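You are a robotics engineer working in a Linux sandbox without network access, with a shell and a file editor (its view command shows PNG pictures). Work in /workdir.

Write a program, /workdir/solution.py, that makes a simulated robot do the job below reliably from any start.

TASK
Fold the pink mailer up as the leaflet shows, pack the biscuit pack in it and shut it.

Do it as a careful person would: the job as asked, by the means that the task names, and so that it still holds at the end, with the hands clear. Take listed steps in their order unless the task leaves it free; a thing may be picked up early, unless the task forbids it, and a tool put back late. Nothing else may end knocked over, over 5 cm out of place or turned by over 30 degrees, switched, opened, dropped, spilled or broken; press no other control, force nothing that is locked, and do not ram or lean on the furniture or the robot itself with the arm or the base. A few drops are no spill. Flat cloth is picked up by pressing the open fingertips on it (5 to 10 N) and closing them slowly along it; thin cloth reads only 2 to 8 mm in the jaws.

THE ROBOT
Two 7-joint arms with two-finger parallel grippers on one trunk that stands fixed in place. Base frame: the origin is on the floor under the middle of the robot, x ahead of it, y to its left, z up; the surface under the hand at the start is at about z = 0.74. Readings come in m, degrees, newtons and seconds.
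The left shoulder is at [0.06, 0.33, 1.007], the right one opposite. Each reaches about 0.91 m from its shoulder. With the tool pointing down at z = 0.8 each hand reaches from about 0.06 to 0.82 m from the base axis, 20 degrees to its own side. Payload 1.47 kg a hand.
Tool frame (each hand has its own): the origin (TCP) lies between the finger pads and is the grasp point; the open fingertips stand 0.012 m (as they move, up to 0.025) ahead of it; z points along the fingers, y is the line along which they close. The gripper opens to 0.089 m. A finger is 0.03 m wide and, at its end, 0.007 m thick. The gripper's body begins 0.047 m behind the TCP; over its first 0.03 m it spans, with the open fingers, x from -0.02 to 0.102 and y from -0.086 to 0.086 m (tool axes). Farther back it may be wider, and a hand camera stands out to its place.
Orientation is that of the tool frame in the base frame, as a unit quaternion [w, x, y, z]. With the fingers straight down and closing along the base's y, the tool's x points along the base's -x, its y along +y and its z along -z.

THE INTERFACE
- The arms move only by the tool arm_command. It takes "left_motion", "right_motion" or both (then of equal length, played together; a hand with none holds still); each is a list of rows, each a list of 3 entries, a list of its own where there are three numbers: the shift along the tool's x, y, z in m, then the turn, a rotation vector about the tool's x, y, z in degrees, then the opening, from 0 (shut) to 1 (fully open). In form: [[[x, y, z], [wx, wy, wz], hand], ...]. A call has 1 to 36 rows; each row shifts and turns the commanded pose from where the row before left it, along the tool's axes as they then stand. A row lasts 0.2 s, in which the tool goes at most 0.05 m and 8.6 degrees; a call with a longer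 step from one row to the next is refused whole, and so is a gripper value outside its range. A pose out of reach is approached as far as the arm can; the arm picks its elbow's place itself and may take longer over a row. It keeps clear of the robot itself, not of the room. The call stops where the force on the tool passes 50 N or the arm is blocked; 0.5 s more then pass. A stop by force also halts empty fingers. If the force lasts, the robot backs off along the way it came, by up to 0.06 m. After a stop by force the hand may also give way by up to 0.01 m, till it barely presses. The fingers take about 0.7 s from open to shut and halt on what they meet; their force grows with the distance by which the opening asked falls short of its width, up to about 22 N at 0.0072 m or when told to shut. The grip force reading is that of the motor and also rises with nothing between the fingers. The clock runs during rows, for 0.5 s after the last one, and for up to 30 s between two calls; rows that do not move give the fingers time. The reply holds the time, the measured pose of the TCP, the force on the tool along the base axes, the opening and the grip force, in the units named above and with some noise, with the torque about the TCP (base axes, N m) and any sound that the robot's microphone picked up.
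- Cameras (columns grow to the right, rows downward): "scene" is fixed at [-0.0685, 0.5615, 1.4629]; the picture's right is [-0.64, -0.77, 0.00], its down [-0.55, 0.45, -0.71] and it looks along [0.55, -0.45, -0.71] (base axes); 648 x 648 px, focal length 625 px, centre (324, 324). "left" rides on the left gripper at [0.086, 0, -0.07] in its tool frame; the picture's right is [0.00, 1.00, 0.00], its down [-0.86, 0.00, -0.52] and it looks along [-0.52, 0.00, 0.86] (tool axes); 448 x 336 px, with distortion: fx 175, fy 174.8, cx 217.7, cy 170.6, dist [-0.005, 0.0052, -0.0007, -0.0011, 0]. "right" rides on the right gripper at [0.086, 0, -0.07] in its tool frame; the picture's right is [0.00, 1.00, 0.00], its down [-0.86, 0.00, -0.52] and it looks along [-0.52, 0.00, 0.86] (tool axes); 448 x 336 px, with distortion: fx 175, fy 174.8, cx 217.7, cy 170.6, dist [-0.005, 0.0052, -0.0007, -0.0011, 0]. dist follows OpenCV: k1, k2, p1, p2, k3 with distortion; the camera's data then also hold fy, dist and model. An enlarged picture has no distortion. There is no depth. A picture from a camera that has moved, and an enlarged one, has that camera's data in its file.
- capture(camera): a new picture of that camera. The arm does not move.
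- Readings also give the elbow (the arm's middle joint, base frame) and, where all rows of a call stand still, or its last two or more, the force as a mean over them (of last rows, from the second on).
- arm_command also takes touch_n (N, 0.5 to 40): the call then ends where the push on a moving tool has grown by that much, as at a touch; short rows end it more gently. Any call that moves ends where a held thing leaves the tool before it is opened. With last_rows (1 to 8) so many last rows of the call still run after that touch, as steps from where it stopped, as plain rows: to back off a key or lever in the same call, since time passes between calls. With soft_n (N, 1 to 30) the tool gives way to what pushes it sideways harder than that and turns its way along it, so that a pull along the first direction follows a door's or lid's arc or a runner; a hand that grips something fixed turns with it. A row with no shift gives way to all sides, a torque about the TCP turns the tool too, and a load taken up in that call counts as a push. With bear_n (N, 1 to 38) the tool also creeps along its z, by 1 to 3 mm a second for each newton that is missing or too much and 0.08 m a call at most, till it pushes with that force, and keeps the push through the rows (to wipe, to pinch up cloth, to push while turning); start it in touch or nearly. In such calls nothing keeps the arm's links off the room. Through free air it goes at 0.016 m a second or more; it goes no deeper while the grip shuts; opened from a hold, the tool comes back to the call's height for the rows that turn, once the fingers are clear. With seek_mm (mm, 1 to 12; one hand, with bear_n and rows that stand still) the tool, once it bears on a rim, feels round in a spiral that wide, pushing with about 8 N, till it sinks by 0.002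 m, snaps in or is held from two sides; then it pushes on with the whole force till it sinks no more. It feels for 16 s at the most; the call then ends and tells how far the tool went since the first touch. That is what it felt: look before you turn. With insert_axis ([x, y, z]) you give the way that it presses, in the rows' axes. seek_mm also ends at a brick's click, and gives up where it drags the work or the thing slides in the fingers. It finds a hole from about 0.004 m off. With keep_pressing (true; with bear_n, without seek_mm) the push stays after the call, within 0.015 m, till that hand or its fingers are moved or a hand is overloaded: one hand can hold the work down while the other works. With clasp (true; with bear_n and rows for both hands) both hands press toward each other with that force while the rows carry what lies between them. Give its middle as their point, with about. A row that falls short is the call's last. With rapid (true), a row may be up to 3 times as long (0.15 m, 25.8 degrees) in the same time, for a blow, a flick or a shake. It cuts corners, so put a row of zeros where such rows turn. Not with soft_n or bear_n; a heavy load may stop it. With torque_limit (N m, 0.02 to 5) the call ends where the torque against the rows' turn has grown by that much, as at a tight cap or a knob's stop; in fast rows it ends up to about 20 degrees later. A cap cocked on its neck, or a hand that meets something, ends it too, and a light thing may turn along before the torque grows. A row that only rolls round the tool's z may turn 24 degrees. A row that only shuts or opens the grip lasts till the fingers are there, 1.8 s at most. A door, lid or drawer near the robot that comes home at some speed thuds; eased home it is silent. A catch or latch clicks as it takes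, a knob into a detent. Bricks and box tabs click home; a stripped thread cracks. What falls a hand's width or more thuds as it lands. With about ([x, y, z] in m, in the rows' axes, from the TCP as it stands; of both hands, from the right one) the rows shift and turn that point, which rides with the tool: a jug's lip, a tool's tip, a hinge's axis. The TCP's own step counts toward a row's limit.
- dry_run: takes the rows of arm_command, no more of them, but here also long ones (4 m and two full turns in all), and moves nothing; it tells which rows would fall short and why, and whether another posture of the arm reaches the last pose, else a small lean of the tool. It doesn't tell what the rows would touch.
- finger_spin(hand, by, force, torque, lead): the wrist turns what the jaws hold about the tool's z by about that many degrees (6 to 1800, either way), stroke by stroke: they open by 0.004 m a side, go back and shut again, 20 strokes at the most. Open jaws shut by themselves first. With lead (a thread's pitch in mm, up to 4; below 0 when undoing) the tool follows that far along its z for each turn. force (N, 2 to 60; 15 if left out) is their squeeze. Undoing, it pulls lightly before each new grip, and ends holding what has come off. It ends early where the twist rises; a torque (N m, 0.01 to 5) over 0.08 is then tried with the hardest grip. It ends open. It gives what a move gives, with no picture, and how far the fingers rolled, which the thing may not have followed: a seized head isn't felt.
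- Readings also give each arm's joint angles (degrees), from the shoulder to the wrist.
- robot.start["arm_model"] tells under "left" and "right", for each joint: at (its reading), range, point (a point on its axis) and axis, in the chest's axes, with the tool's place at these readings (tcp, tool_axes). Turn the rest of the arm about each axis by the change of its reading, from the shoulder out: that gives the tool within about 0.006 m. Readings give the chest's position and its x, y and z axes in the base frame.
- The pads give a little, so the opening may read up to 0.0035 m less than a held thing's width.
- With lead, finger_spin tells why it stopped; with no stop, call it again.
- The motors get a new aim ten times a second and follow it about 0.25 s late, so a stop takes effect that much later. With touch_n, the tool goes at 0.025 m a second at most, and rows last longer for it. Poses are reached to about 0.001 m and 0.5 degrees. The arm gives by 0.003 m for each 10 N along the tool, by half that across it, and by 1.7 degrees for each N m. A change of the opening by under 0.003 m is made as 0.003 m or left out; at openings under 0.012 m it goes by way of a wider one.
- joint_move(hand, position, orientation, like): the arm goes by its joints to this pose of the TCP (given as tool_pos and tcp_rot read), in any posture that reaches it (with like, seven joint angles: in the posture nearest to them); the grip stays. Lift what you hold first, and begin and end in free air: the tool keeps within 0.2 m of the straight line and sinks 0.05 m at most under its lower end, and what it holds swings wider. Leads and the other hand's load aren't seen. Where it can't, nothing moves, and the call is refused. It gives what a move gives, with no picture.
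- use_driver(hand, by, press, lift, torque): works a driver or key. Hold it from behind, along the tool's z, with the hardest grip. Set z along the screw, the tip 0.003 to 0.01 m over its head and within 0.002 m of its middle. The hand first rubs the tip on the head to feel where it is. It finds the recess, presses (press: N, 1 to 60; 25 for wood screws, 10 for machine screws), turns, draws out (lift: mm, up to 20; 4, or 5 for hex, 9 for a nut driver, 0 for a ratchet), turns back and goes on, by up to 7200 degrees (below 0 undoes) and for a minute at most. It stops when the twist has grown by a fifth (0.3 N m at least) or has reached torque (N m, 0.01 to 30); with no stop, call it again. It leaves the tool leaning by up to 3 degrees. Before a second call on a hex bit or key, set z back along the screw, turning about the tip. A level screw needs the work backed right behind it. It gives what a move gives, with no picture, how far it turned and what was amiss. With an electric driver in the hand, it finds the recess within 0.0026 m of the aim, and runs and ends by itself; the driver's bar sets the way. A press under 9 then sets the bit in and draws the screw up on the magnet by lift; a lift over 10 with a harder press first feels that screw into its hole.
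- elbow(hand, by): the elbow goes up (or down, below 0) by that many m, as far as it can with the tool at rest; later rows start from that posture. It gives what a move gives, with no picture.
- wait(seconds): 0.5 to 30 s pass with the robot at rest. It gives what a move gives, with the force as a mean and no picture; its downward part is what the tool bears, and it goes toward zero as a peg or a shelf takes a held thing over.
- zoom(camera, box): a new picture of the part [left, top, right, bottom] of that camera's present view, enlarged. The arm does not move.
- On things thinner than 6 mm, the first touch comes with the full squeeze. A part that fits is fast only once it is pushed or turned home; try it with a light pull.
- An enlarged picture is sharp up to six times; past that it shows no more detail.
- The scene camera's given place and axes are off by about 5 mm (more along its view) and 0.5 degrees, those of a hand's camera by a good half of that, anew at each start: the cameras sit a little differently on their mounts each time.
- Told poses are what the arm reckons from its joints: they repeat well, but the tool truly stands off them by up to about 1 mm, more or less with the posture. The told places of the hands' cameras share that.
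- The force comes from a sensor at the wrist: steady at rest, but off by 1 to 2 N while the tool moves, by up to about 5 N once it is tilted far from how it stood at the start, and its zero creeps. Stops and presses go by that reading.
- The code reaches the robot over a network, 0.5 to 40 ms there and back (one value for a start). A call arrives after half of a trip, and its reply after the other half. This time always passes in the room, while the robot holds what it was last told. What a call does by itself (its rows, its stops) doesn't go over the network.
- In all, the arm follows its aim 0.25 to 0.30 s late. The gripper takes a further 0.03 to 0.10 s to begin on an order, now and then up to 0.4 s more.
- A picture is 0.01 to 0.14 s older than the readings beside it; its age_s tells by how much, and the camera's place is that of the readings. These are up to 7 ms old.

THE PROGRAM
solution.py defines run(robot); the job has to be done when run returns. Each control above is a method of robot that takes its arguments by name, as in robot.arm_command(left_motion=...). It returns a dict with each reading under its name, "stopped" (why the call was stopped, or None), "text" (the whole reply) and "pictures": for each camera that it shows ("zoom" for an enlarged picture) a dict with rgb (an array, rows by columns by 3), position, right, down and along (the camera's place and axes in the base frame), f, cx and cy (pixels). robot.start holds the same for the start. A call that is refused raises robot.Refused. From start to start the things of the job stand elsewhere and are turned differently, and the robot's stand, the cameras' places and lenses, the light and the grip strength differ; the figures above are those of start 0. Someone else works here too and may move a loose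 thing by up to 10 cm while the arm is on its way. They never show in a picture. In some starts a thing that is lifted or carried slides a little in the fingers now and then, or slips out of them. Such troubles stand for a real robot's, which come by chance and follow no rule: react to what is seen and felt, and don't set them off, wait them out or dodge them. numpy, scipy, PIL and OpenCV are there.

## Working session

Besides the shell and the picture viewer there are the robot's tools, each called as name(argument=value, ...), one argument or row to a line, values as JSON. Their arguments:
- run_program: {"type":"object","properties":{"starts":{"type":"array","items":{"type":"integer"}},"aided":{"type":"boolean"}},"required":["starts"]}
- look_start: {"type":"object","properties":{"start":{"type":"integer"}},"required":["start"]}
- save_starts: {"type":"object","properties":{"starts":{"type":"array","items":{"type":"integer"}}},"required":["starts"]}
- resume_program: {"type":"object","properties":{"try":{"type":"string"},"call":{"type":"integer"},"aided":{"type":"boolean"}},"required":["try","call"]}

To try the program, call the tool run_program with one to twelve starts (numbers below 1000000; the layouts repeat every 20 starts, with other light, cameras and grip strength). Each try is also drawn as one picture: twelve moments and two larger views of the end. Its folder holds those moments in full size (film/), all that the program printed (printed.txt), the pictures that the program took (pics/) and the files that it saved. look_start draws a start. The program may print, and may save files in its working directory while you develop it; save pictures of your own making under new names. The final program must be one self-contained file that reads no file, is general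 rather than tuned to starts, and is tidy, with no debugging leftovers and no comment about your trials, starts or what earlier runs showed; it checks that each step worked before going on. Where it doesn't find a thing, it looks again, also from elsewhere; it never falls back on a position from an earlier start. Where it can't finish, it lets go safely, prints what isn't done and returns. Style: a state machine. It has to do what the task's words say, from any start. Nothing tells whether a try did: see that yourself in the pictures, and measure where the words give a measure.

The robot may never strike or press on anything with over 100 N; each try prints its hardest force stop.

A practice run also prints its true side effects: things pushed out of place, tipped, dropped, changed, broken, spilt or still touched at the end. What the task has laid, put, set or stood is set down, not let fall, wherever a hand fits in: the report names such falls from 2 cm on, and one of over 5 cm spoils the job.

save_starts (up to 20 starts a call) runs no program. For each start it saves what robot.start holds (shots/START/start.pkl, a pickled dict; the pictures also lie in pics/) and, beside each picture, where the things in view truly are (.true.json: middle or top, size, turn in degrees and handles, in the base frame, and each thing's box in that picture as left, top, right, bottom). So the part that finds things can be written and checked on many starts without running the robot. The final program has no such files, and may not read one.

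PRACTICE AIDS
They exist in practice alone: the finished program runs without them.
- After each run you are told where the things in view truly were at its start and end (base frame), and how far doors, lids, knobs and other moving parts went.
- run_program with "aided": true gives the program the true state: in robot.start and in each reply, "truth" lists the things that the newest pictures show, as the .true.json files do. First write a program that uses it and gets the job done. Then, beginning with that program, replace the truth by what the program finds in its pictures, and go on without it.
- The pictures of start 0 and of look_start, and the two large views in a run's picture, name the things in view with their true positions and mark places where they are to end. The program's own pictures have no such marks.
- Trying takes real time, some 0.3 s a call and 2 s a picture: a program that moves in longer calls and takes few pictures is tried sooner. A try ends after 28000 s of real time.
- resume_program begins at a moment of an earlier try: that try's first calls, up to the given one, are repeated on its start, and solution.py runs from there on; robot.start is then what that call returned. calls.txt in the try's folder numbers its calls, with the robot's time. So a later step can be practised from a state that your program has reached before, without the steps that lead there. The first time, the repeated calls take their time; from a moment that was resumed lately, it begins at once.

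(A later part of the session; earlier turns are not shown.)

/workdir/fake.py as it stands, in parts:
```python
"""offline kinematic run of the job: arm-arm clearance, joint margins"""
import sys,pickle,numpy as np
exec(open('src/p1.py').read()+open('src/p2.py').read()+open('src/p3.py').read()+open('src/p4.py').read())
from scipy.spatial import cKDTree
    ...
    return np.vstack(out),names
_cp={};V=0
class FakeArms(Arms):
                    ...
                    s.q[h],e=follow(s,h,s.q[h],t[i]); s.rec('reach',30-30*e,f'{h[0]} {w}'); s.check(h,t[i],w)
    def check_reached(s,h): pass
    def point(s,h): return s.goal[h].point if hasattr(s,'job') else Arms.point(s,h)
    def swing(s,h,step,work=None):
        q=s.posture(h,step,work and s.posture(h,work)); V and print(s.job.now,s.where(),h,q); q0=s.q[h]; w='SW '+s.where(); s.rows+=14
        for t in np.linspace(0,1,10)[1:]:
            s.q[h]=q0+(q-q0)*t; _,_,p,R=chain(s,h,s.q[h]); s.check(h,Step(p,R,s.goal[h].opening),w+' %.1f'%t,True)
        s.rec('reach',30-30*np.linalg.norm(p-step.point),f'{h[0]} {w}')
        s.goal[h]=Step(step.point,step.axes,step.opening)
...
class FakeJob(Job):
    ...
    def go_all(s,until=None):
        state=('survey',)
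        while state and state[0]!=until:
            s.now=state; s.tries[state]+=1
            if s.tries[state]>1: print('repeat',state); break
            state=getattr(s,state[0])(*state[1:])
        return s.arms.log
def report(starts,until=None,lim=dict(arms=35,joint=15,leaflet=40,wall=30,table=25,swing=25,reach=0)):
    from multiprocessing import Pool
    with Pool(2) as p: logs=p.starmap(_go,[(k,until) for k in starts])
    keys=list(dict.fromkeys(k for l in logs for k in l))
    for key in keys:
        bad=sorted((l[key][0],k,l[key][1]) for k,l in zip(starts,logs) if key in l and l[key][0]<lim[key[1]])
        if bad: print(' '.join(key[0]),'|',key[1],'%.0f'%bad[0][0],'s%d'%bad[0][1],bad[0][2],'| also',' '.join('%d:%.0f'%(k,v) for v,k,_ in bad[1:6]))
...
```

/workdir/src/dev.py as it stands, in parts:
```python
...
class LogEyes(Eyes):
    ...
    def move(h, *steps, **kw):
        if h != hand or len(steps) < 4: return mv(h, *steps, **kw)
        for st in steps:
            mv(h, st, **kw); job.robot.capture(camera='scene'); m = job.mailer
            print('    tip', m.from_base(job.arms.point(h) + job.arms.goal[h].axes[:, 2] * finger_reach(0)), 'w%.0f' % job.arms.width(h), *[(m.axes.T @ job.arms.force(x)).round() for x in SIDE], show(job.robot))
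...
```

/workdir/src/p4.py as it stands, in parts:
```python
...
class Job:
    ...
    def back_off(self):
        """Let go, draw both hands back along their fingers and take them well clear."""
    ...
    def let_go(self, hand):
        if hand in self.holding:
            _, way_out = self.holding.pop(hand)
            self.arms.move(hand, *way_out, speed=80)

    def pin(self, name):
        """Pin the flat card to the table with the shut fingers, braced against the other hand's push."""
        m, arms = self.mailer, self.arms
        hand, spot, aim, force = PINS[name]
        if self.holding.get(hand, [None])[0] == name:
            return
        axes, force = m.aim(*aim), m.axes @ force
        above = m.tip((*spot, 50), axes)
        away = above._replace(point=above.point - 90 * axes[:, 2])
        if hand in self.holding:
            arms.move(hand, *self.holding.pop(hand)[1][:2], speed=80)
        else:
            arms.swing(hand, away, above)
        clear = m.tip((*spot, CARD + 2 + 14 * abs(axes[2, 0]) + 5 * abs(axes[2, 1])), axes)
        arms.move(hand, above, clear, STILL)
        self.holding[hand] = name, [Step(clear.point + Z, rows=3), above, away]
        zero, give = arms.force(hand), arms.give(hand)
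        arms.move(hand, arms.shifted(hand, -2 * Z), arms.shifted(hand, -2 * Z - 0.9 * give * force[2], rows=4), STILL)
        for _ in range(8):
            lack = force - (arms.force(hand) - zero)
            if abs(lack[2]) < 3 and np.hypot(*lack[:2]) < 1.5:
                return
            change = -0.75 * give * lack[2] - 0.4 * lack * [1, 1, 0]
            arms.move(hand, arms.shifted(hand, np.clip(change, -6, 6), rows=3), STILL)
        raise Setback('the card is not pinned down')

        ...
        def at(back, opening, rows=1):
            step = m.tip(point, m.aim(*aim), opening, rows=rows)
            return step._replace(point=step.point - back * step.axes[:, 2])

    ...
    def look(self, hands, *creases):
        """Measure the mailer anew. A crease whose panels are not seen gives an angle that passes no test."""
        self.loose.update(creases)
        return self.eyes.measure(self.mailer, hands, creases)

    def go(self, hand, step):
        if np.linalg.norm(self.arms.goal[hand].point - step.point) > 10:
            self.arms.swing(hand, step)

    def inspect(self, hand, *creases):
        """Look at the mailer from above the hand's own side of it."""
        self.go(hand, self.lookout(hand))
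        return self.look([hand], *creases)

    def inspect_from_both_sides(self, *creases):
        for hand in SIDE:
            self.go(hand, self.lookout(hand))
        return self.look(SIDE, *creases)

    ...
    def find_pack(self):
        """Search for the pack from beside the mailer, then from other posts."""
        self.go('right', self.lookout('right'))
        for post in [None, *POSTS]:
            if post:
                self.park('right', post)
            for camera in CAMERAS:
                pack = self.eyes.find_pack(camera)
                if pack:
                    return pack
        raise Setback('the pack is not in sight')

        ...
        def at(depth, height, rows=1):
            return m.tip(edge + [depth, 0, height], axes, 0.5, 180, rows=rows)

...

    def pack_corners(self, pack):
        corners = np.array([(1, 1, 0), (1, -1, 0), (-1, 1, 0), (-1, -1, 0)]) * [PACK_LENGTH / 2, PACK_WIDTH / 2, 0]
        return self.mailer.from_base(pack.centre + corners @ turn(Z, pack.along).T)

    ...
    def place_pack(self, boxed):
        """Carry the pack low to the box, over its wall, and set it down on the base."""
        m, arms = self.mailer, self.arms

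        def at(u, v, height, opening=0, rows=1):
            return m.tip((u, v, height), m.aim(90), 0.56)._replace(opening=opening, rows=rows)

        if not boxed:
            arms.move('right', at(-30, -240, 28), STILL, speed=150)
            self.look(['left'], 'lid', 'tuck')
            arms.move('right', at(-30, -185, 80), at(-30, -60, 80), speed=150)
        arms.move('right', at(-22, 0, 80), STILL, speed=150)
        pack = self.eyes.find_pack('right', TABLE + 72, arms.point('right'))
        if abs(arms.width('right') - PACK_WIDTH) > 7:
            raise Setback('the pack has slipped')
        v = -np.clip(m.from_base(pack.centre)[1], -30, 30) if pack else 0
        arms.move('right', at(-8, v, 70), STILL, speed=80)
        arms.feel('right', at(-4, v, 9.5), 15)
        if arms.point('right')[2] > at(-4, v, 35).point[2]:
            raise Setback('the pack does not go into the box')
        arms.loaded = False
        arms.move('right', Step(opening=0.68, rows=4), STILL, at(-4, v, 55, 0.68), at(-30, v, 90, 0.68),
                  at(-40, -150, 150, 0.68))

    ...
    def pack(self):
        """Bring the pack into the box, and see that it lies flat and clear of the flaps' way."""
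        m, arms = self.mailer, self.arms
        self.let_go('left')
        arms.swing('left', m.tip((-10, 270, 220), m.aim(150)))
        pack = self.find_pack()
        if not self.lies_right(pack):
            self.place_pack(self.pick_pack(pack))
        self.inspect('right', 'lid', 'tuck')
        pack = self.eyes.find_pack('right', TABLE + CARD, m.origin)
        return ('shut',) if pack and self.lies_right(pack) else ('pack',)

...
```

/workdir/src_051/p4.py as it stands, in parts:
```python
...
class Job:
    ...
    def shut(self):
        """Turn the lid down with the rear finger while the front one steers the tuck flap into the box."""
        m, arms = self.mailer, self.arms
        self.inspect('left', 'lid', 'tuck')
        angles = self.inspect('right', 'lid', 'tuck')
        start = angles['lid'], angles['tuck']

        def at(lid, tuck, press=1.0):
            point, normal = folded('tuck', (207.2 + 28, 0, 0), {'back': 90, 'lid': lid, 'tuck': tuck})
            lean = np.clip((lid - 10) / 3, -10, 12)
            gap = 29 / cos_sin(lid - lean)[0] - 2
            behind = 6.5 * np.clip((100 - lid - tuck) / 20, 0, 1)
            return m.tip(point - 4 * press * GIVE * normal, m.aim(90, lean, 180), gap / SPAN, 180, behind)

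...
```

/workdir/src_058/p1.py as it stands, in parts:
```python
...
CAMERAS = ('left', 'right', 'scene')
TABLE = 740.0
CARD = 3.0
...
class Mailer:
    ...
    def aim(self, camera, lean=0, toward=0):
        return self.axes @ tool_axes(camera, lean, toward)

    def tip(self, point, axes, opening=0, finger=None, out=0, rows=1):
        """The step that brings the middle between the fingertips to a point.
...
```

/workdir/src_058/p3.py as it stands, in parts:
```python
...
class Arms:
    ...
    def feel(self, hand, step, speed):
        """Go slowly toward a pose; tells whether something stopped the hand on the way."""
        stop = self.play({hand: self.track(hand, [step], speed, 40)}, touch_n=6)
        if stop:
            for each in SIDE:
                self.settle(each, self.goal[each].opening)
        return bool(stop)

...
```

run_program(
  starts=[121,128],
  aided=true,
)

```text
start 121: the program ran to its end; ended at 105 s after 62 calls; force stops 0; side effects: mailer is still touched; picture: runs/064_start121/film.png
truly, at the start (base frame, m): pink mailer middle [0.406, 0.167, 0.741], turned -64.0 degrees; biscuit pack middle [0.547, -0.172, 0.75], turned 123.0 degrees; pink mailer inside top [0.41, 0.169, 0.743], turned -64.0 degrees; pink mailer right inner wall middle [0.486, 0.007, 0.741], turned to 0.0 degrees (shut 90.0, open 0.0); pink mailer right wall top middle [0.473, 0.033, 0.741], turned to 0.0 degrees (shut 90.0, open 0.0); pink mailer right outer wall middle [0.459, 0.06, 0.741], turned to -0.0 degrees (shut 90.0, open 0.0); pink mailer right front ear middle [0.386, 0.032, 0.741], turned to -0.0 degrees (shut 90.0, open 0.0); pink mailer right back ear middle [0.526, 0.101, 0.741], turned to 0.0 degrees (shut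 90.0, open 0.0); pink mailer left outer wall middle [0.353, 0.275, 0.741], turned to -0.0 degrees (shut 90.0, open 0.0); pink mailer left back ear middle [0.426, 0.303, 0.741], turned to 0.0 degrees (shut 90.0, open 0.0); pink mailer left wall top middle [0.34, 0.302, 0.741], turned to 0.0 degrees (shut 90.0, open 0.0); pink mailer left inner wall middle [0.327, 0.328, 0.741], turned to 0.0 degrees (shut 90.0, open 0.0); pink mailer back wall middle [0.477, 0.202, 0.741], turned to -0.0 degrees (shut 90.0, open 0.0); pink mailer left front ear middle [0.287, 0.234, 0.741], turned to -0.0 degrees (shut 90.0, open 0.0); pink mailer front wall middle [0.336, 0.132, 0.741], turned to 0.0 degrees (shut 90.0, open 0.0); pink mailer left lid wing middle [0.502, 0.328, 0.741], turned to 0.0 degrees (shut 90.0, open 0.0)
truly, at the end (base frame, m): pink mailer middle [0.407, 0.168, 0.741], turned -62.0 degrees; biscuit pack middle [0.547, -0.172, 0.75], turned 123.0 degrees; pink mailer inside top [0.411, 0.17, 0.743], turned -62.0 degrees; pink mailer left outer wall middle [0.351, 0.274, 0.742], turned to 0.2 degrees (shut 90.0, open 0.0); pink mailer left back ear middle [0.422, 0.303, 0.75], turned to 0.1 degrees (shut 90.0, open 0.0); pink mailer left wall top middle [0.337, 0.3, 0.742], turned to -0.0 degrees (shut 90.0, open 0.0); pink mailer back wall middle [0.476, 0.204, 0.75], turned to 18.9 degrees (shut 90.0, open 0.0); pink mailer left front ear middle [0.303, 0.24, 0.766], turned to -10.2 degrees (shut 90.0, open 0.0); pink mailer left inner wall middle [0.324, 0.326, 0.742], turned to -0.0 degrees (shut 90.0, open 0.0); pink mailer front wall middle [0.359, 0.142, 0.768], turned to 85.6 degrees (shut 90.0, open 0.0); pink mailer left lid wing middle [0.494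, 0.328, 0.775], turned to 0.1 degrees (shut 90.0, open 0.0); pink mailer lid middle [0.541, 0.238, 0.775], turned to 0.0 degrees (shut 90.0, open 0.0); pink mailer right front ear middle [0.408, 0.041, 0.766], turned to -10.2 degrees (shut 90.0, open 0.0); pink mailer right back ear middle [0.528, 0.104, 0.75], turned to 0.5 degrees (shut 90.0, open 0.0); pink mailer right outer wall middle [0.464, 0.062, 0.742], turned to 0.2 degrees (shut 90.0, open 0.0); pink mailer tuck flap middle [0.602, 0.271, 0.799], turned to -0.0 degrees (shut 90.0, open 0.0)
truly, parts that move: pink mailer right inner wall turns from 90 (shut) to 0 (open) degrees: 0 at the start, 0 to 0 on the way, -0 at the end; pink mailer right wall top turns from 90 (shut) to 0 (open) degrees: 0 at the start, 0 to 0 on the way, -0 at the end; pink mailer right outer wall turns from 90 (shut) to 0 (open) degrees: -0 at the start, -0 to 4.5 on the way, 0.2 at the end; pink mailer right front ear turns from 90 (shut) to 0 (open) degrees: -0 at the start, -24.4 to -0 on the way, -10.2 at the end; pink mailer right back ear turns from 90 (shut) to 0 (open) degrees: 0 at the start, -0.3 to 0.6 on the way, 0.5 at the end; pink mailer left outer wall turns from 90 (shut) to 0 (open) degrees: -0 at the start, -0 to 2.6 on the way, 0.2 at the end; pink mailer left back ear turns from 90 (shut) to 0 (open) degrees: 0 at the start, 0 to 0.1 on the way, 0.1 at the end; pink mailer left wall top turns from 90 (shut) to 0 (open) degrees: 0 at the start, 0 to 0 on the way, -0 at the end

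start 128: the program ran to its end; ended at 109 s after 61 calls; force stops 0; side effects: mailer is still touched; picture: runs/064_start128/film.png
truly, at the start (base frame, m): pink mailer middle [0.312, 0.044, 0.741], turned -94.0 degrees; biscuit pack middle [0.453, -0.262, 0.75], turned -165.0 degrees; pink mailer inside top [0.316, 0.044, 0.743], turned -94.0 degrees; pink mailer right lid wing middle [0.462, -0.067, 0.741], turned to 0.0 degrees (shut 90.0, open 0.0); pink mailer left lid wing middle [0.475, 0.135, 0.741], turned to 0.0 degrees (shut 90.0, open 0.0); pink mailer left back ear middle [0.397, 0.152, 0.741], turned to 0.0 degrees (shut 90.0, open 0.0); pink mailer right inner wall middle [0.3, -0.134, 0.741], turned to 0.0 degrees (shut 90.0, open 0.0); pink mailer right back ear middle [0.382, -0.073, 0.741], turned to 0.0 degrees (shut 90.0, open 0.0); pink mailer lid middle [0.468, 0.034, 0.741], turned to -0.0 degrees (shut 90.0, open 0.0); pink mailer back wall middle [0.391, 0.039, 0.741], turned to -0.0 degrees (shut 90.0, open 0.0); pink mailer right wall top middle [0.302, -0.105, 0.741], turned to 0.0 degrees (shut 90.0, open 0.0); pink mailer left outer wall middle [0.32, 0.164, 0.741], turned to -0.0 degrees (shut 90.0, open 0.0); pink mailer tuck flap middle [0.541, 0.029, 0.741], turned to -0.0 degrees (shut 90.0, open 0.0); pink mailer left wall top middle [0.322, 0.194, 0.741], turned to 0.0 degrees (shut 90.0, open 0.0); pink mailer right outer wall middle [0.304, -0.075, 0.741], turned to -0.0 degrees (shut 90.0, open 0.0); tea towel middle [0.62, -0.477, 0.761], its own corners [[0.642, -0.392, 0.741], [0.565, -0.499, 0.741], [0.573, -0.562, 0.755], [0.71, -0.421, 0.741]], 23% lying open
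truly, at the end (base frame, m): pink mailer middle [0.313, 0.044, 0.741], turned -91.0 degrees; biscuit pack middle [0.453, -0.262, 0.75], turned -165.0 degrees; pink mailer inside top [0.317, 0.044, 0.743], turned -91.0 degrees; pink mailer left outer wall middle [0.316, 0.164, 0.742], turned to 0.2 degrees (shut 90.0, open 0.0); pink mailer left back ear middle [0.392, 0.155, 0.749], turned to 0.1 degrees (shut 90.0, open 0.0); pink mailer left wall top middle [0.317, 0.194, 0.742], turned to -0.0 degrees (shut 90.0, open 0.0); pink mailer left front ear middle [0.257, 0.158, 0.766], turned to -11.8 degrees (shut 90.0, open 0.0); pink mailer back wall middle [0.391, 0.042, 0.75], turned to 18.2 degrees (shut 90.0, open 0.0); pink mailer left inner wall middle [0.318, 0.223, 0.742], turned to -0.0 degrees (shut 90.0, open 0.0); pink mailer front wall middle [0.259, 0.045, 0.768], turned to 86.2 degrees (shut 90.0, open 0.0); pink mailer left lid wing middle [0.468, 0.141, 0.774], turned to 0.1 degrees (shut 90.0, open 0.0); pink mailer lid middle [0.465, 0.04, 0.774], turned to -0.1 degrees (shut 90.0, open 0.0); pink mailer right front ear middle [0.252, -0.067, 0.766], turned to -11.8 degrees (shut 90.0, open 0.0); pink mailer right back ear middle [0.387, -0.071, 0.75], turned to 0.6 degrees (shut 90.0, open 0.0); pink mailer right outer wall middle [0.31, -0.076, 0.742], turned to 0.2 degrees (shut 90.0, open 0.0); pink mailer right wall top middle [0.31, -0.106, 0.742], turned to -0.0 degrees (shut 90.0, open 0.0)
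truly, parts that move: pink mailer right lid wing turns from 90 (shut) to 0 (open) degrees: 0 at the start, 0 to 0.4 on the way, 0.3 at the end; pink mailer left lid wing turns from 90 (shut) to 0 (open) degrees: 0 at the start, 0 to 0.1 on the way, 0.1 at the end; pink mailer left back ear turns from 90 (shut) to 0 (open) degrees: 0 at the start, 0 to 0.1 on the way, 0.1 at the end; pink mailer right inner wall turns from 90 (shut) to 0 (open) degrees: 0 at the start, 0 to 0 on the way, -0 at the end; pink mailer right back ear turns from 90 (shut) to 0 (open) degrees: 0 at the start, -0.3 to 0.6 on the way, 0.6 at the end; pink mailer lid turns from 90 (shut) to 0 (open) degrees: -0 at the start, -0.1 to 0.2 on the way, -0.1 at the end; pink mailer back wall turns from 90 (shut) to 0 (open) degrees: -0 at the start, -0 to 50.6 on the way, 18.2 at the end; pink mailer right wall top turns from 90 (shut) to 0 (open) degrees: 0 at the start, 0 to 0 on the way, -0 at the end
```

```bash
cd /workdir && for r in $(ls runs | tail -2); do grep -v "^ jm" runs/$r/log.txt | sed 1,3d | cut -c1-100; done; (python vtest.py src '060*' > /tmp/vt060.txt 2>&1 &)
```

```text
== crease_back call 16 t=24
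  19 l [1. -3.3 18.5] w0.0
  20 l [2.3 -2.4 22.5] w0.0
  21 l [1.6 -0.2 25. ] w0.0
  22 l [2.9 0.4 24.3] w0.0
 look 26 406 167 26 e[1.1 0.7 0.2] 1139/365 F=-0+1 B=0+0
  28 r [-0.3 -0.4 3.3] w44.5
  30 r [-11.4 -1.3  5.5] w46.7
  31 r [-8. -0.5 7.1] w46.0
  32 r [-8.7 -1.1 3.7] w46.0
  36 l [-0.9 -2. 23.2] w0.0
  37 l [2.9 -2.2 23.3] w0.0
  38 l [3.5 -1.1 25.6] w0.0
  39 l [4.2 -1.2 27.1] w0.0
  40 l [4.4 0.6 27.7] w0.0
 look 42 405 167 26 e[0.9 0.7 0.3] 1257/434 F=1+0 B=19+0
== crease_front call 42 t=66
 look 44 405 167 26 e[0.8 0.7 0.2] 1275/401 F=1-0 B=19+0
  46 r [-14.7 -1.7  7.5] w47.5
  47 r [-17.1 -3.2  8.7] w48.5
  48 r [-10.7 -0.7  3.9] w46.7
  52 l [-0.6 -4.4 27.2] w0.0
  53 l [0.1 -0.6 27.7] w0.0
 look 55 405 167 26 e[-0.5 1.2 0.3] 1391/398 F=18+1 B=19-0
== fold_front call 55 t=87
  56 r [-0.5 -0.9 1.7] w44.5
  57 r [-6.5 -0.9 11.9] w46.0
 look 62 407 168 28 e[0.6 0.5 -0.1] 1893/447 F=86+0 B=19-0
== fold_back call 62 t=105
end t=105 407 168 28 t0 B=19 F=86 LFE=-10 RFE=-10
== crease_back call 16 t=27
  19 l [-0.4 -1.4 21.8] w0.0
  20 l [2.1 -1.7 22. ] w0.0
  21 l [3.4 -2.6 23.1] w0.0
  22 l [2.8 0. 25.9] w0.0
 look 26 312 44 -4 e[0.2 0.3 0.8] 1162/306 F=-0+1 B=0+0
  28 r [-1.1 -2.6 4.8] w45.2
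  30 r [-11.8  0.5  0.1] w46.7
  31 r [-6.6 -2.8 5.7] w46.0
  32 r [-7.8 -1.3 3.3] w46.4
  36 l [0.5 -2.9 22.4] w0.0
  37 l [1. -0.4 27. ] w0.0
  38 l [2.9 -1.5 26. ] w0.0
  39 l [4.8 -0.7 25.7] w0.0
 look 41 311 44 -4 e[0. 1.1 0.9] 1213/384 F=1+1 B=18+0
== crease_front call 41 t=69
 look 43 311 44 -4 e[0. 1. 0.9] 1215/388 F=1+1 B=18+0
  45 r [-15.2 -0.3  1.8] w47.5
  46 r [-14.2 -4.1  7.4] w47.5
  47 r [-8.8 -2.3 2.8] w46.4
  51 l [0.3 -5.9 27.1] w0.0
  52 l [-0.2 -1.2 28. ] w0.0
 look 54 310 45 -3 e[0.4 0. 0.7] 1401/453 F=20+1 B=18-0
== fold_front call 54 t=90
  55 r [-0.2 0.2 1.5] w44.8
  56 r [-5.7 -3.5 13.7] w46.4
 look 61 313 44 -1 e[0.6 -0.1 0.2] 1882/420 F=86-0 B=18-0
== fold_back call 61 t=109
end t=109 313 44 -1 t0 B=18 F=86 LFE=-12 RFE=-12
```

```bash
cd /workdir && for s in 121 124 128 132 137; do echo $s; sed -n '/== pack/,$p' runs/060_start$s/log.txt | grep -v "^ jm\|^==\|^end\|^The" | cut -c1-110; done
```

```text
121
 pack 238 left None true [547. -172. 750.] 123
 pack 239 right None true [547. -172. 750.] 123
 pack 240 scene None true [547. -172. 750.] 123
 pack 242 left None true [547. -172. 750.] 123
 pack 243 right [302.8 -266. ] 124 0.76 true [547. -172. 750.] 123 e[0.2 -0.1] 1
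 pack 246 right [302.1 -265.9] 123 0.81 true [547. -172. 750.] 123 e[-0.3 0.3] 0
 pack 248 right [301.2 -264.7] 123 0.77 true [547. -172. 750.] 123 e[-0.6 1.8] 0
 look 254 401 204 -27 e[-1.8 1.6 -0.3] 959/140 L=-25-0 T=55+1
 pack 257 right [-24.1 -2.6] 63 0.65 true [379. 214. 823.] 63 e[-1.5 1.1] 0
  259 r [-0.9 -0.8 2.8] w50.0
 look 263 400 203 -26 e[1.3 0.8 -0.7] 1491/265 L=-25-1 T=55+2
 pack 264 right [-6.8 2.2] 63 0.83 true [396. 208. 753.] 63 e[0.4 0.2] 0
 look 267 400 203 -26 e[0.3 1.1 -0.6] 2501/511 L=-25-1 T=55+2
  271 l [-0.6 -0.9 2.9] w28.0
  275 r [2.3 0. -0.6] w0.0
  276 l [1.6 -0.2 5.1] w72.0
 look 282 393 209 -26 e[-0.4 0.4 -0.4] 2486/758 L=91+2 T=88-7?
124
 pack 272 left [290.6 -232.6] 228 0.64 true [534. -123. 750.] -159 e[11. -13.4] 27
 pack 275 right [274.8 -225.5] 201 0.85 true [534. -123. 750.] -159 e[0.1 0.1] 0
 pack 277 right [274.4 -226. ] 201 0.83 true [534. -123. 750.] -159 e[-0.4 -0.2] 0
 look 283 391 204 -27 e[-0.4 1.1 0.4] 956/127 L=-24-1 T=56+2
 pack 286 right [-23.3  0.7] 242 0.80 true [372. 215. 823.] -117 e[-1.3 1.3] -1
  288 r [-1.2 -0.1 2.8] w50.0
 look 292 392 202 -26 e[1. -0.2 -0.6] 1447/219 L=-26-2 T=56+2
 pack 293 right [-5.4 1.7] 242 0.78 true [389. 206. 753.] -117 e[-0.2 -0.7] -1
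 look 296 392 202 -26 e[0.6 0.4 -0.5] 2296/446 L=-26-2 T=56+3
  300 l [-0.6 0.1 3.3] w29.1
  305 l [1.5 0.8 5.2] w71.6
 look 311 387 206 -27 e[-0.2 0.5 0.2] 2749/214 L=91+2 T=88+11?
128
 pack 264 left None true [453. -262. 750.] -165
 pack 265 right [238.4 -409.3] 197 0.75 true [453. -262. 750.] -165 e[6.9 2.4] 2
 pack 268 right [234.4 -413.5] 196 0.85 true [453. -262. 750.] -165 e[1.7 0. ] 1
 pack 270 right [235. -413.8] 197 0.83 true [453. -262. 750.] -165 e[2.2 -0.5] 2
  273 r [-0.2 -0.1 2.4] w50.2
 look 276 392 208 -23 e[4.8 1. 1. ] 1030/153 L=-25-1 T=55+1
 pack 279 right [-22.5  0.7] 248 0.79 true [376. 214. 822.] -112 e[0.3 2.2] 0
  281 r [-1.3 -0.4 4.4] w50.2
 look 285 398 205 -23 e[-0.9 1.3 1.1] 1495/236 L=-26-1 T=55+2
 pack 286 right [-4.6 1. ] 249 0.80 true [394. 207. 753.] -111 e[-0.2 2.2] 0
 look 289 398 205 -23 e[0.4 0.9 1.1] 2593/419 L=-26-1 T=55+2
  293 l [-0.5 0.2 4. ] w28.1
  298 l [1.4 0.5 7.2] w71.4
 look 304 393 206 -22 e[1.1 0.3 0.5] 3014/178 L=91+2 T=88+2?
132
 pack 222 left None true [486. -204. 750.] -151
 pack 223 right [258. -326.4] 209 0.75 true [486. -204. 750.] -151 e[-0.1 2.2] 0
 pack 226 right [259.6 -327.5] 209 0.84 true [486. -204. 750.] -151 e[0.8 0.5] 0
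 pack 228 right [258.8 -327.3] 209 0.83 true [486. -204. 750.] -151 e[0.2 1.1] 0
 look 234 391 203 -25 e[1.2 1.1 0.1] 969/129 L=-26-1 T=55+1
 pack 237 right [-21.9  0.7] 244 0.79 true [373. 212. 822.] -115 e[-0.  1.3] -1
  239 r [-0.5 0.4 3.8] w50.2
 look 243 391 203 -25 e[0.6 0.5 0.2] 1436/267 L=-26-2 T=55+3
 pack 244 right [-2.7 0.5] 245 0.78 true [390. 204. 753.] -115 e[-0.5 0.9] 0
 look 247 391 203 -25 e[0.7 0.3 0.2] 2522/442 L=-26-2 T=55+2
  251 l [-0.2 -0.6 4.1] w28.1
  255 r [2.9 -0.6 -0.6] w0.0
  256 l [0.9 0.1 6.3] w72.3
 look 262 385 206 -25 e[0.1 1.1 0.5] 2955/250 L=91+2 T=88-1?
137
 pack 224 left None true [450. -110. 750.] 148
 pack 225 right [198.8 -248.7] 148 0.73 true [450. -110. 750.] 148 e[-2.5 -1.4] 0
 pack 228 right [200.4 -248. ] 148 0.82 true [450. -110. 750.] 148 e[-0.7 -1.5] 0
 pack 230 right [199. -247.1] 148 0.78 true [450. -110. 750.] 148 e[-1.5 -0. ] 0
 look 236 391 204 -28 e[-1.3 1.2 -0.7] 995/127 L=-26-1 T=55+2
 pack 239 right [-23.1 -2.6] 61 0.66 true [371. 216. 823.] 61 e[-2.1 -1.5] 0
  241 r [-1.8 0.2 3.9] w49.9
 look 245 392 205 -29 e[2.3 -1.3 -0.2] 1366/300 L=-26-2 T=55+2
 pack 246 right [-7.7 2.1] 61 0.85 true [388. 210. 753.] 61 e[-0.3 -1.6] 0
 look 249 392 205 -29 e[1.5 -0.8 -0.2] 2385/586 L=-26-1 T=55+2
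  253 l [-1.  0.3 4.4] w28.3
  256 r [0. 1.6 1.9] w0.0
  257 r [-0.6 1.4 1.7] w0.0
  258 l [1.7 0.7 5.7] w72.0
  259 r [-0.4 1.6 1.9] w0.0
 look 264 388 208 -29 e[1.1 -0. -0.7] 3002/253 L=91+2 T=88+8?
```

```bash
cd /workdir && python - <<'E'
s=open('src/p4.py').read()
s=s.replace("""            for camera in CAMERAS:
                pack = self.eyes.find_pack(camera)""","""            for camera in ('right', 'scene', 'left'):
                pack = self.eyes.find_pack(camera)""")
s=s.replace("""            self.look(['left'], 'lid', 'tuck')
            arms.move('right', at(-30, -185, 80)""","""            self.inspect('left', 'lid', 'tuck')
            self.make_way()
            arms.move('right', at(-30, -185, 80)""")
s=s.replace("""        m, arms = self.mailer, self.arms
        self.let_go('left')
        arms.swing('left', m.tip((-10, 270, 220), m.aim(150)))
        pack = self.find_pack()""","""        self.make_way()
        pack = self.find_pack()""")
s=s.replace("self.eyes.find_pack('right', TABLE + CARD, m.origin)","self.eyes.find_pack('right', TABLE + CARD, self.mailer.origin)")
s=s.replace("""    def pack_corners(self, pack):""","""    def make_way(self):
        \"\"\"Take the left hand far enough aside for the right one to reach into the box.\"\"\"
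        self.let_go('left')
        self.go('left', self.mailer.tip((-10, 270, 220), self.mailer.aim(150)))

    def pack_corners(self, pack):""")
open('src/p4.py','w').write(s)
s=open('fake.py').read()
s=s.replace("""            state=getattr(s,state[0])(*state[1:])
""","""            if RECOVER and state[0]!='survey':
                s.now=('back',)+state; s.back_off()
                if s.loose: s.now=('relook',)+state; s.inspect_from_both_sides(); s.back_off()
                s.now=state
            state=getattr(s,state[0])(*state[1:])
""").replace("_cp={};V=0","_cp={};V=0;RECOVER=int(os.environ.get('RECOVER',0))").replace("import sys,pickle","import os,sys,pickle").replace("    def check_reached(s,h): pass","    def check_reached(s,h): pass\n    def feel(s,h,step,speed): s.move(h,step)")
open('fake.py','w').write(s)
E
cat /tmp/vt060.txt | grep -v "T=88\|FE=-"
```

```text
(no output)
```

```bash
cd /workdir && export OMP_NUM_THREADS=1 && sleep 60; cat /tmp/vt060.txt | grep -v "T=88\|FE=-"; time RECOVER=1 python -c "
import fake; fake.report([1,3,8,12,13,0,6,19])" 2>&1 | cut -c1-170
```

```text
crease_back | table 23 s0 l pin:98<pin:-609 | also 1:23 3:23 6:23 8:23 12:23
back crease_front | arms 27 s12 l.arm3/r.cam SW park:56<back_off:72 0.2 | also 0:29 3:35
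relook crease_front | joint 7 s8 l.q7 SW go:166<inspect_from_both_sides:175 1.0 | also 1:10
crease_front | arms 28 s0 l.knuckle/r.knuckle lift_edge:260<crease_front:371 | also 3:28 19:28 12:28 13:28 6:29
crease_front | table 23 s0 l pin:98<pin:-609 | also 1:23 3:23 6:23 8:23 12:23
relook fold_front | joint 7 s8 l.q7 SW go:166<inspect_from_both_sides:175 1.0 | also 1:10
relook fold_back | joint 7 s8 l.q7 SW go:166<inspect_from_both_sides:175 1.0 | also 1:10
fold_back | leaflet 30 s12 l.knuckle fold_back:416 | also 13:35
relook carry | joint 7 s8 l.q7 SW go:166<inspect_from_both_sides:175 1.0 | also 1:10
carry | wall 30 s8 r.arm1 x-50 z1244 q[ 52. -47.  -0. 162.   5.  59. -37.] SW pinch:122<hold_front:142 1.0 | also 6:30
fold_ear left back | leaflet 37 s13 l.body fold_ear:463 | also 
raise_side right | arms 22 s0 l.box/r.knuckle raise_side:529 | also 1:22 3:22 6:22 8:22 12:22
raise_side left | arms 26 s0 l.knuckle/r.body raise_side:529 | also 1:26 3:26 6:26 8:26 12:26
roll_side left | joint 14 s13 l.q7 roll_and_press:565<roll_side:540 | also 0:14 19:14 6:14 8:14 12:14
fold_wing left | leaflet 22 s13 l.body fold_wing:599 | also 
fold_wing right | joint 14 s0 r.q4 fold_wing:603 | also 8:14 13:14 19:14 6:14 12:14
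fold_tuck | arms 34 s12 l.arm3/r.cam fold_tuck:624 | also 13:34 19:34 6:34 0:34 8:34
shut | arms 31 s0 l.knuckle/r.box shut:669 | also 1:31 3:31 6:31 8:31 12:31
real	6m12.476s
user	6m4.943s
sys	0m0.151s
```

```bash
cd /workdir; cat /tmp/vt060.txt | tail -80; ps aux | grep vtest | head; wc -l src/*
```

```text
230 looks; rms [1.1 1.1 0.6] max [4.7 3.1 1.2] net min [177. 183. 195. 202. 225. 233. 333. 428.] roll rms 0.11
front 0.8/2 back 0.4/1 lid 1.2/4 ear 2.4/6 outer 1.3/3 top 0.8/2 inner 1.2/3 wing 0.8/1 tuck 5.3/26
060_start121/v104 fold_ear left back [-1.1  2.4 -0.2] net799 roll0.1
060_start121/v111 fold_ear left back [-1.1  2.5 -0.2] net636 roll0.0
060_start121/v112 fold_ear left front [-1.1  2.4 -0.2] net563 roll0.1 LFE=-5+1?
060_start121/v282 shut [-0.3  0.4 -0.4] net1248 roll-0.0 T=88-7?
060_start123/v097 fold_ear left front [-0.6  0.5 -0.1] net820 roll-0.0 LFE=-12+5?
060_start123/v249 fold_tuck [ 0.8 -1.6  0.3] net225 roll0.1
060_start123/v267 fold_tuck [ 0.4 -1.1  0.2] net202 roll0.1
060_start123/v285 fold_tuck [ 0.6 -1.   0.3] net183 roll0.2
060_start123/v303 fold_tuck [ 0.4 -1.3  0.1] net195 roll0.1
060_start123/v321 fold_tuck [ 0.2 -1.3  0.1] net177 roll0.1
060_start124/v098 fold_ear left front [-1.   2.1 -0.2] net722 roll-0.0 LFE=-9+1?
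060_start124/v240 fold_tuck [ 1.  -0.3  0.5] net233 roll0.1
060_start124/v258 fold_tuck [ 1.4 -0.3  0.5] net333 roll-0.0
060_start124/v311 shut [-0.2  0.5  0.1] net2410 roll-0.1 T=88+11?
060_start128/v125 carry [2.7 0.8 1.2] net631 roll0.0
060_start128/v145 fold_ear left front [2.2 1.4 1. ] net945 roll0.2
060_start128/v215 raise_side left [2.7 0.4 0.8] net900 roll-0.0
060_start128/v276 pack [4.7 1.2 1. ] net785 roll0.0
060_start128/v304 shut [1.1 0.3 0.5] net2736 roll-0.2 T=88+2?
060_start132/v095 fold_ear left front [-0.   1.6  0.3] net754 roll0.2 LFE=-12+4?
060_start132/v262 shut [0.1 1.  0.4] net2548 roll-0.0 T=88+11?
060_start137/v097 fold_ear left front [-0.3  1.4 -0.7] net690 roll0.2 LFE=-12+6?
060_start137/v114 fold_ear right back [ 1.6 -2.3 -0.5] net1212 roll-0.0
060_start137/v121 fold_ear right back [ 2.2 -2.4 -0.5] net1124 roll-0.0
060_start137/v122 fold_ear right front [ 2.3 -2.3 -0.6] net1148 roll-0.1
060_start137/v129 fold_ear right front [ 2.  -2.  -0.5] net1162 roll-0.0
060_start137/v130 square_back [ 2.4 -2.  -0.6] net1079 roll-0.0
060_start137/v134 square_back [ 1.8 -3.1 -0.6] net1089 roll-0.1
060_start137/v135 raise_side right [ 2.2 -2.2 -0.6] net1151 roll-0.1
060_start137/v146 raise_side right [ 1.9 -1.9 -0.4] net1147 roll0.1
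060_start137/v157 roll_side right [ 2.8 -2.2 -0.3] net843 roll0.2
060_start137/v264 shut [ 1.1 -0.  -0.7] net2592 roll-0.0 T=88+26?
agent     8982  0.0  0.0   4320  2644 ?        S    12:06   0:00 grep vtest
  125 src/dev.py
  166 src/p1.py
  424 src/p2.py
  161 src/p3.py
  696 src/p4.py
 1572 total
```

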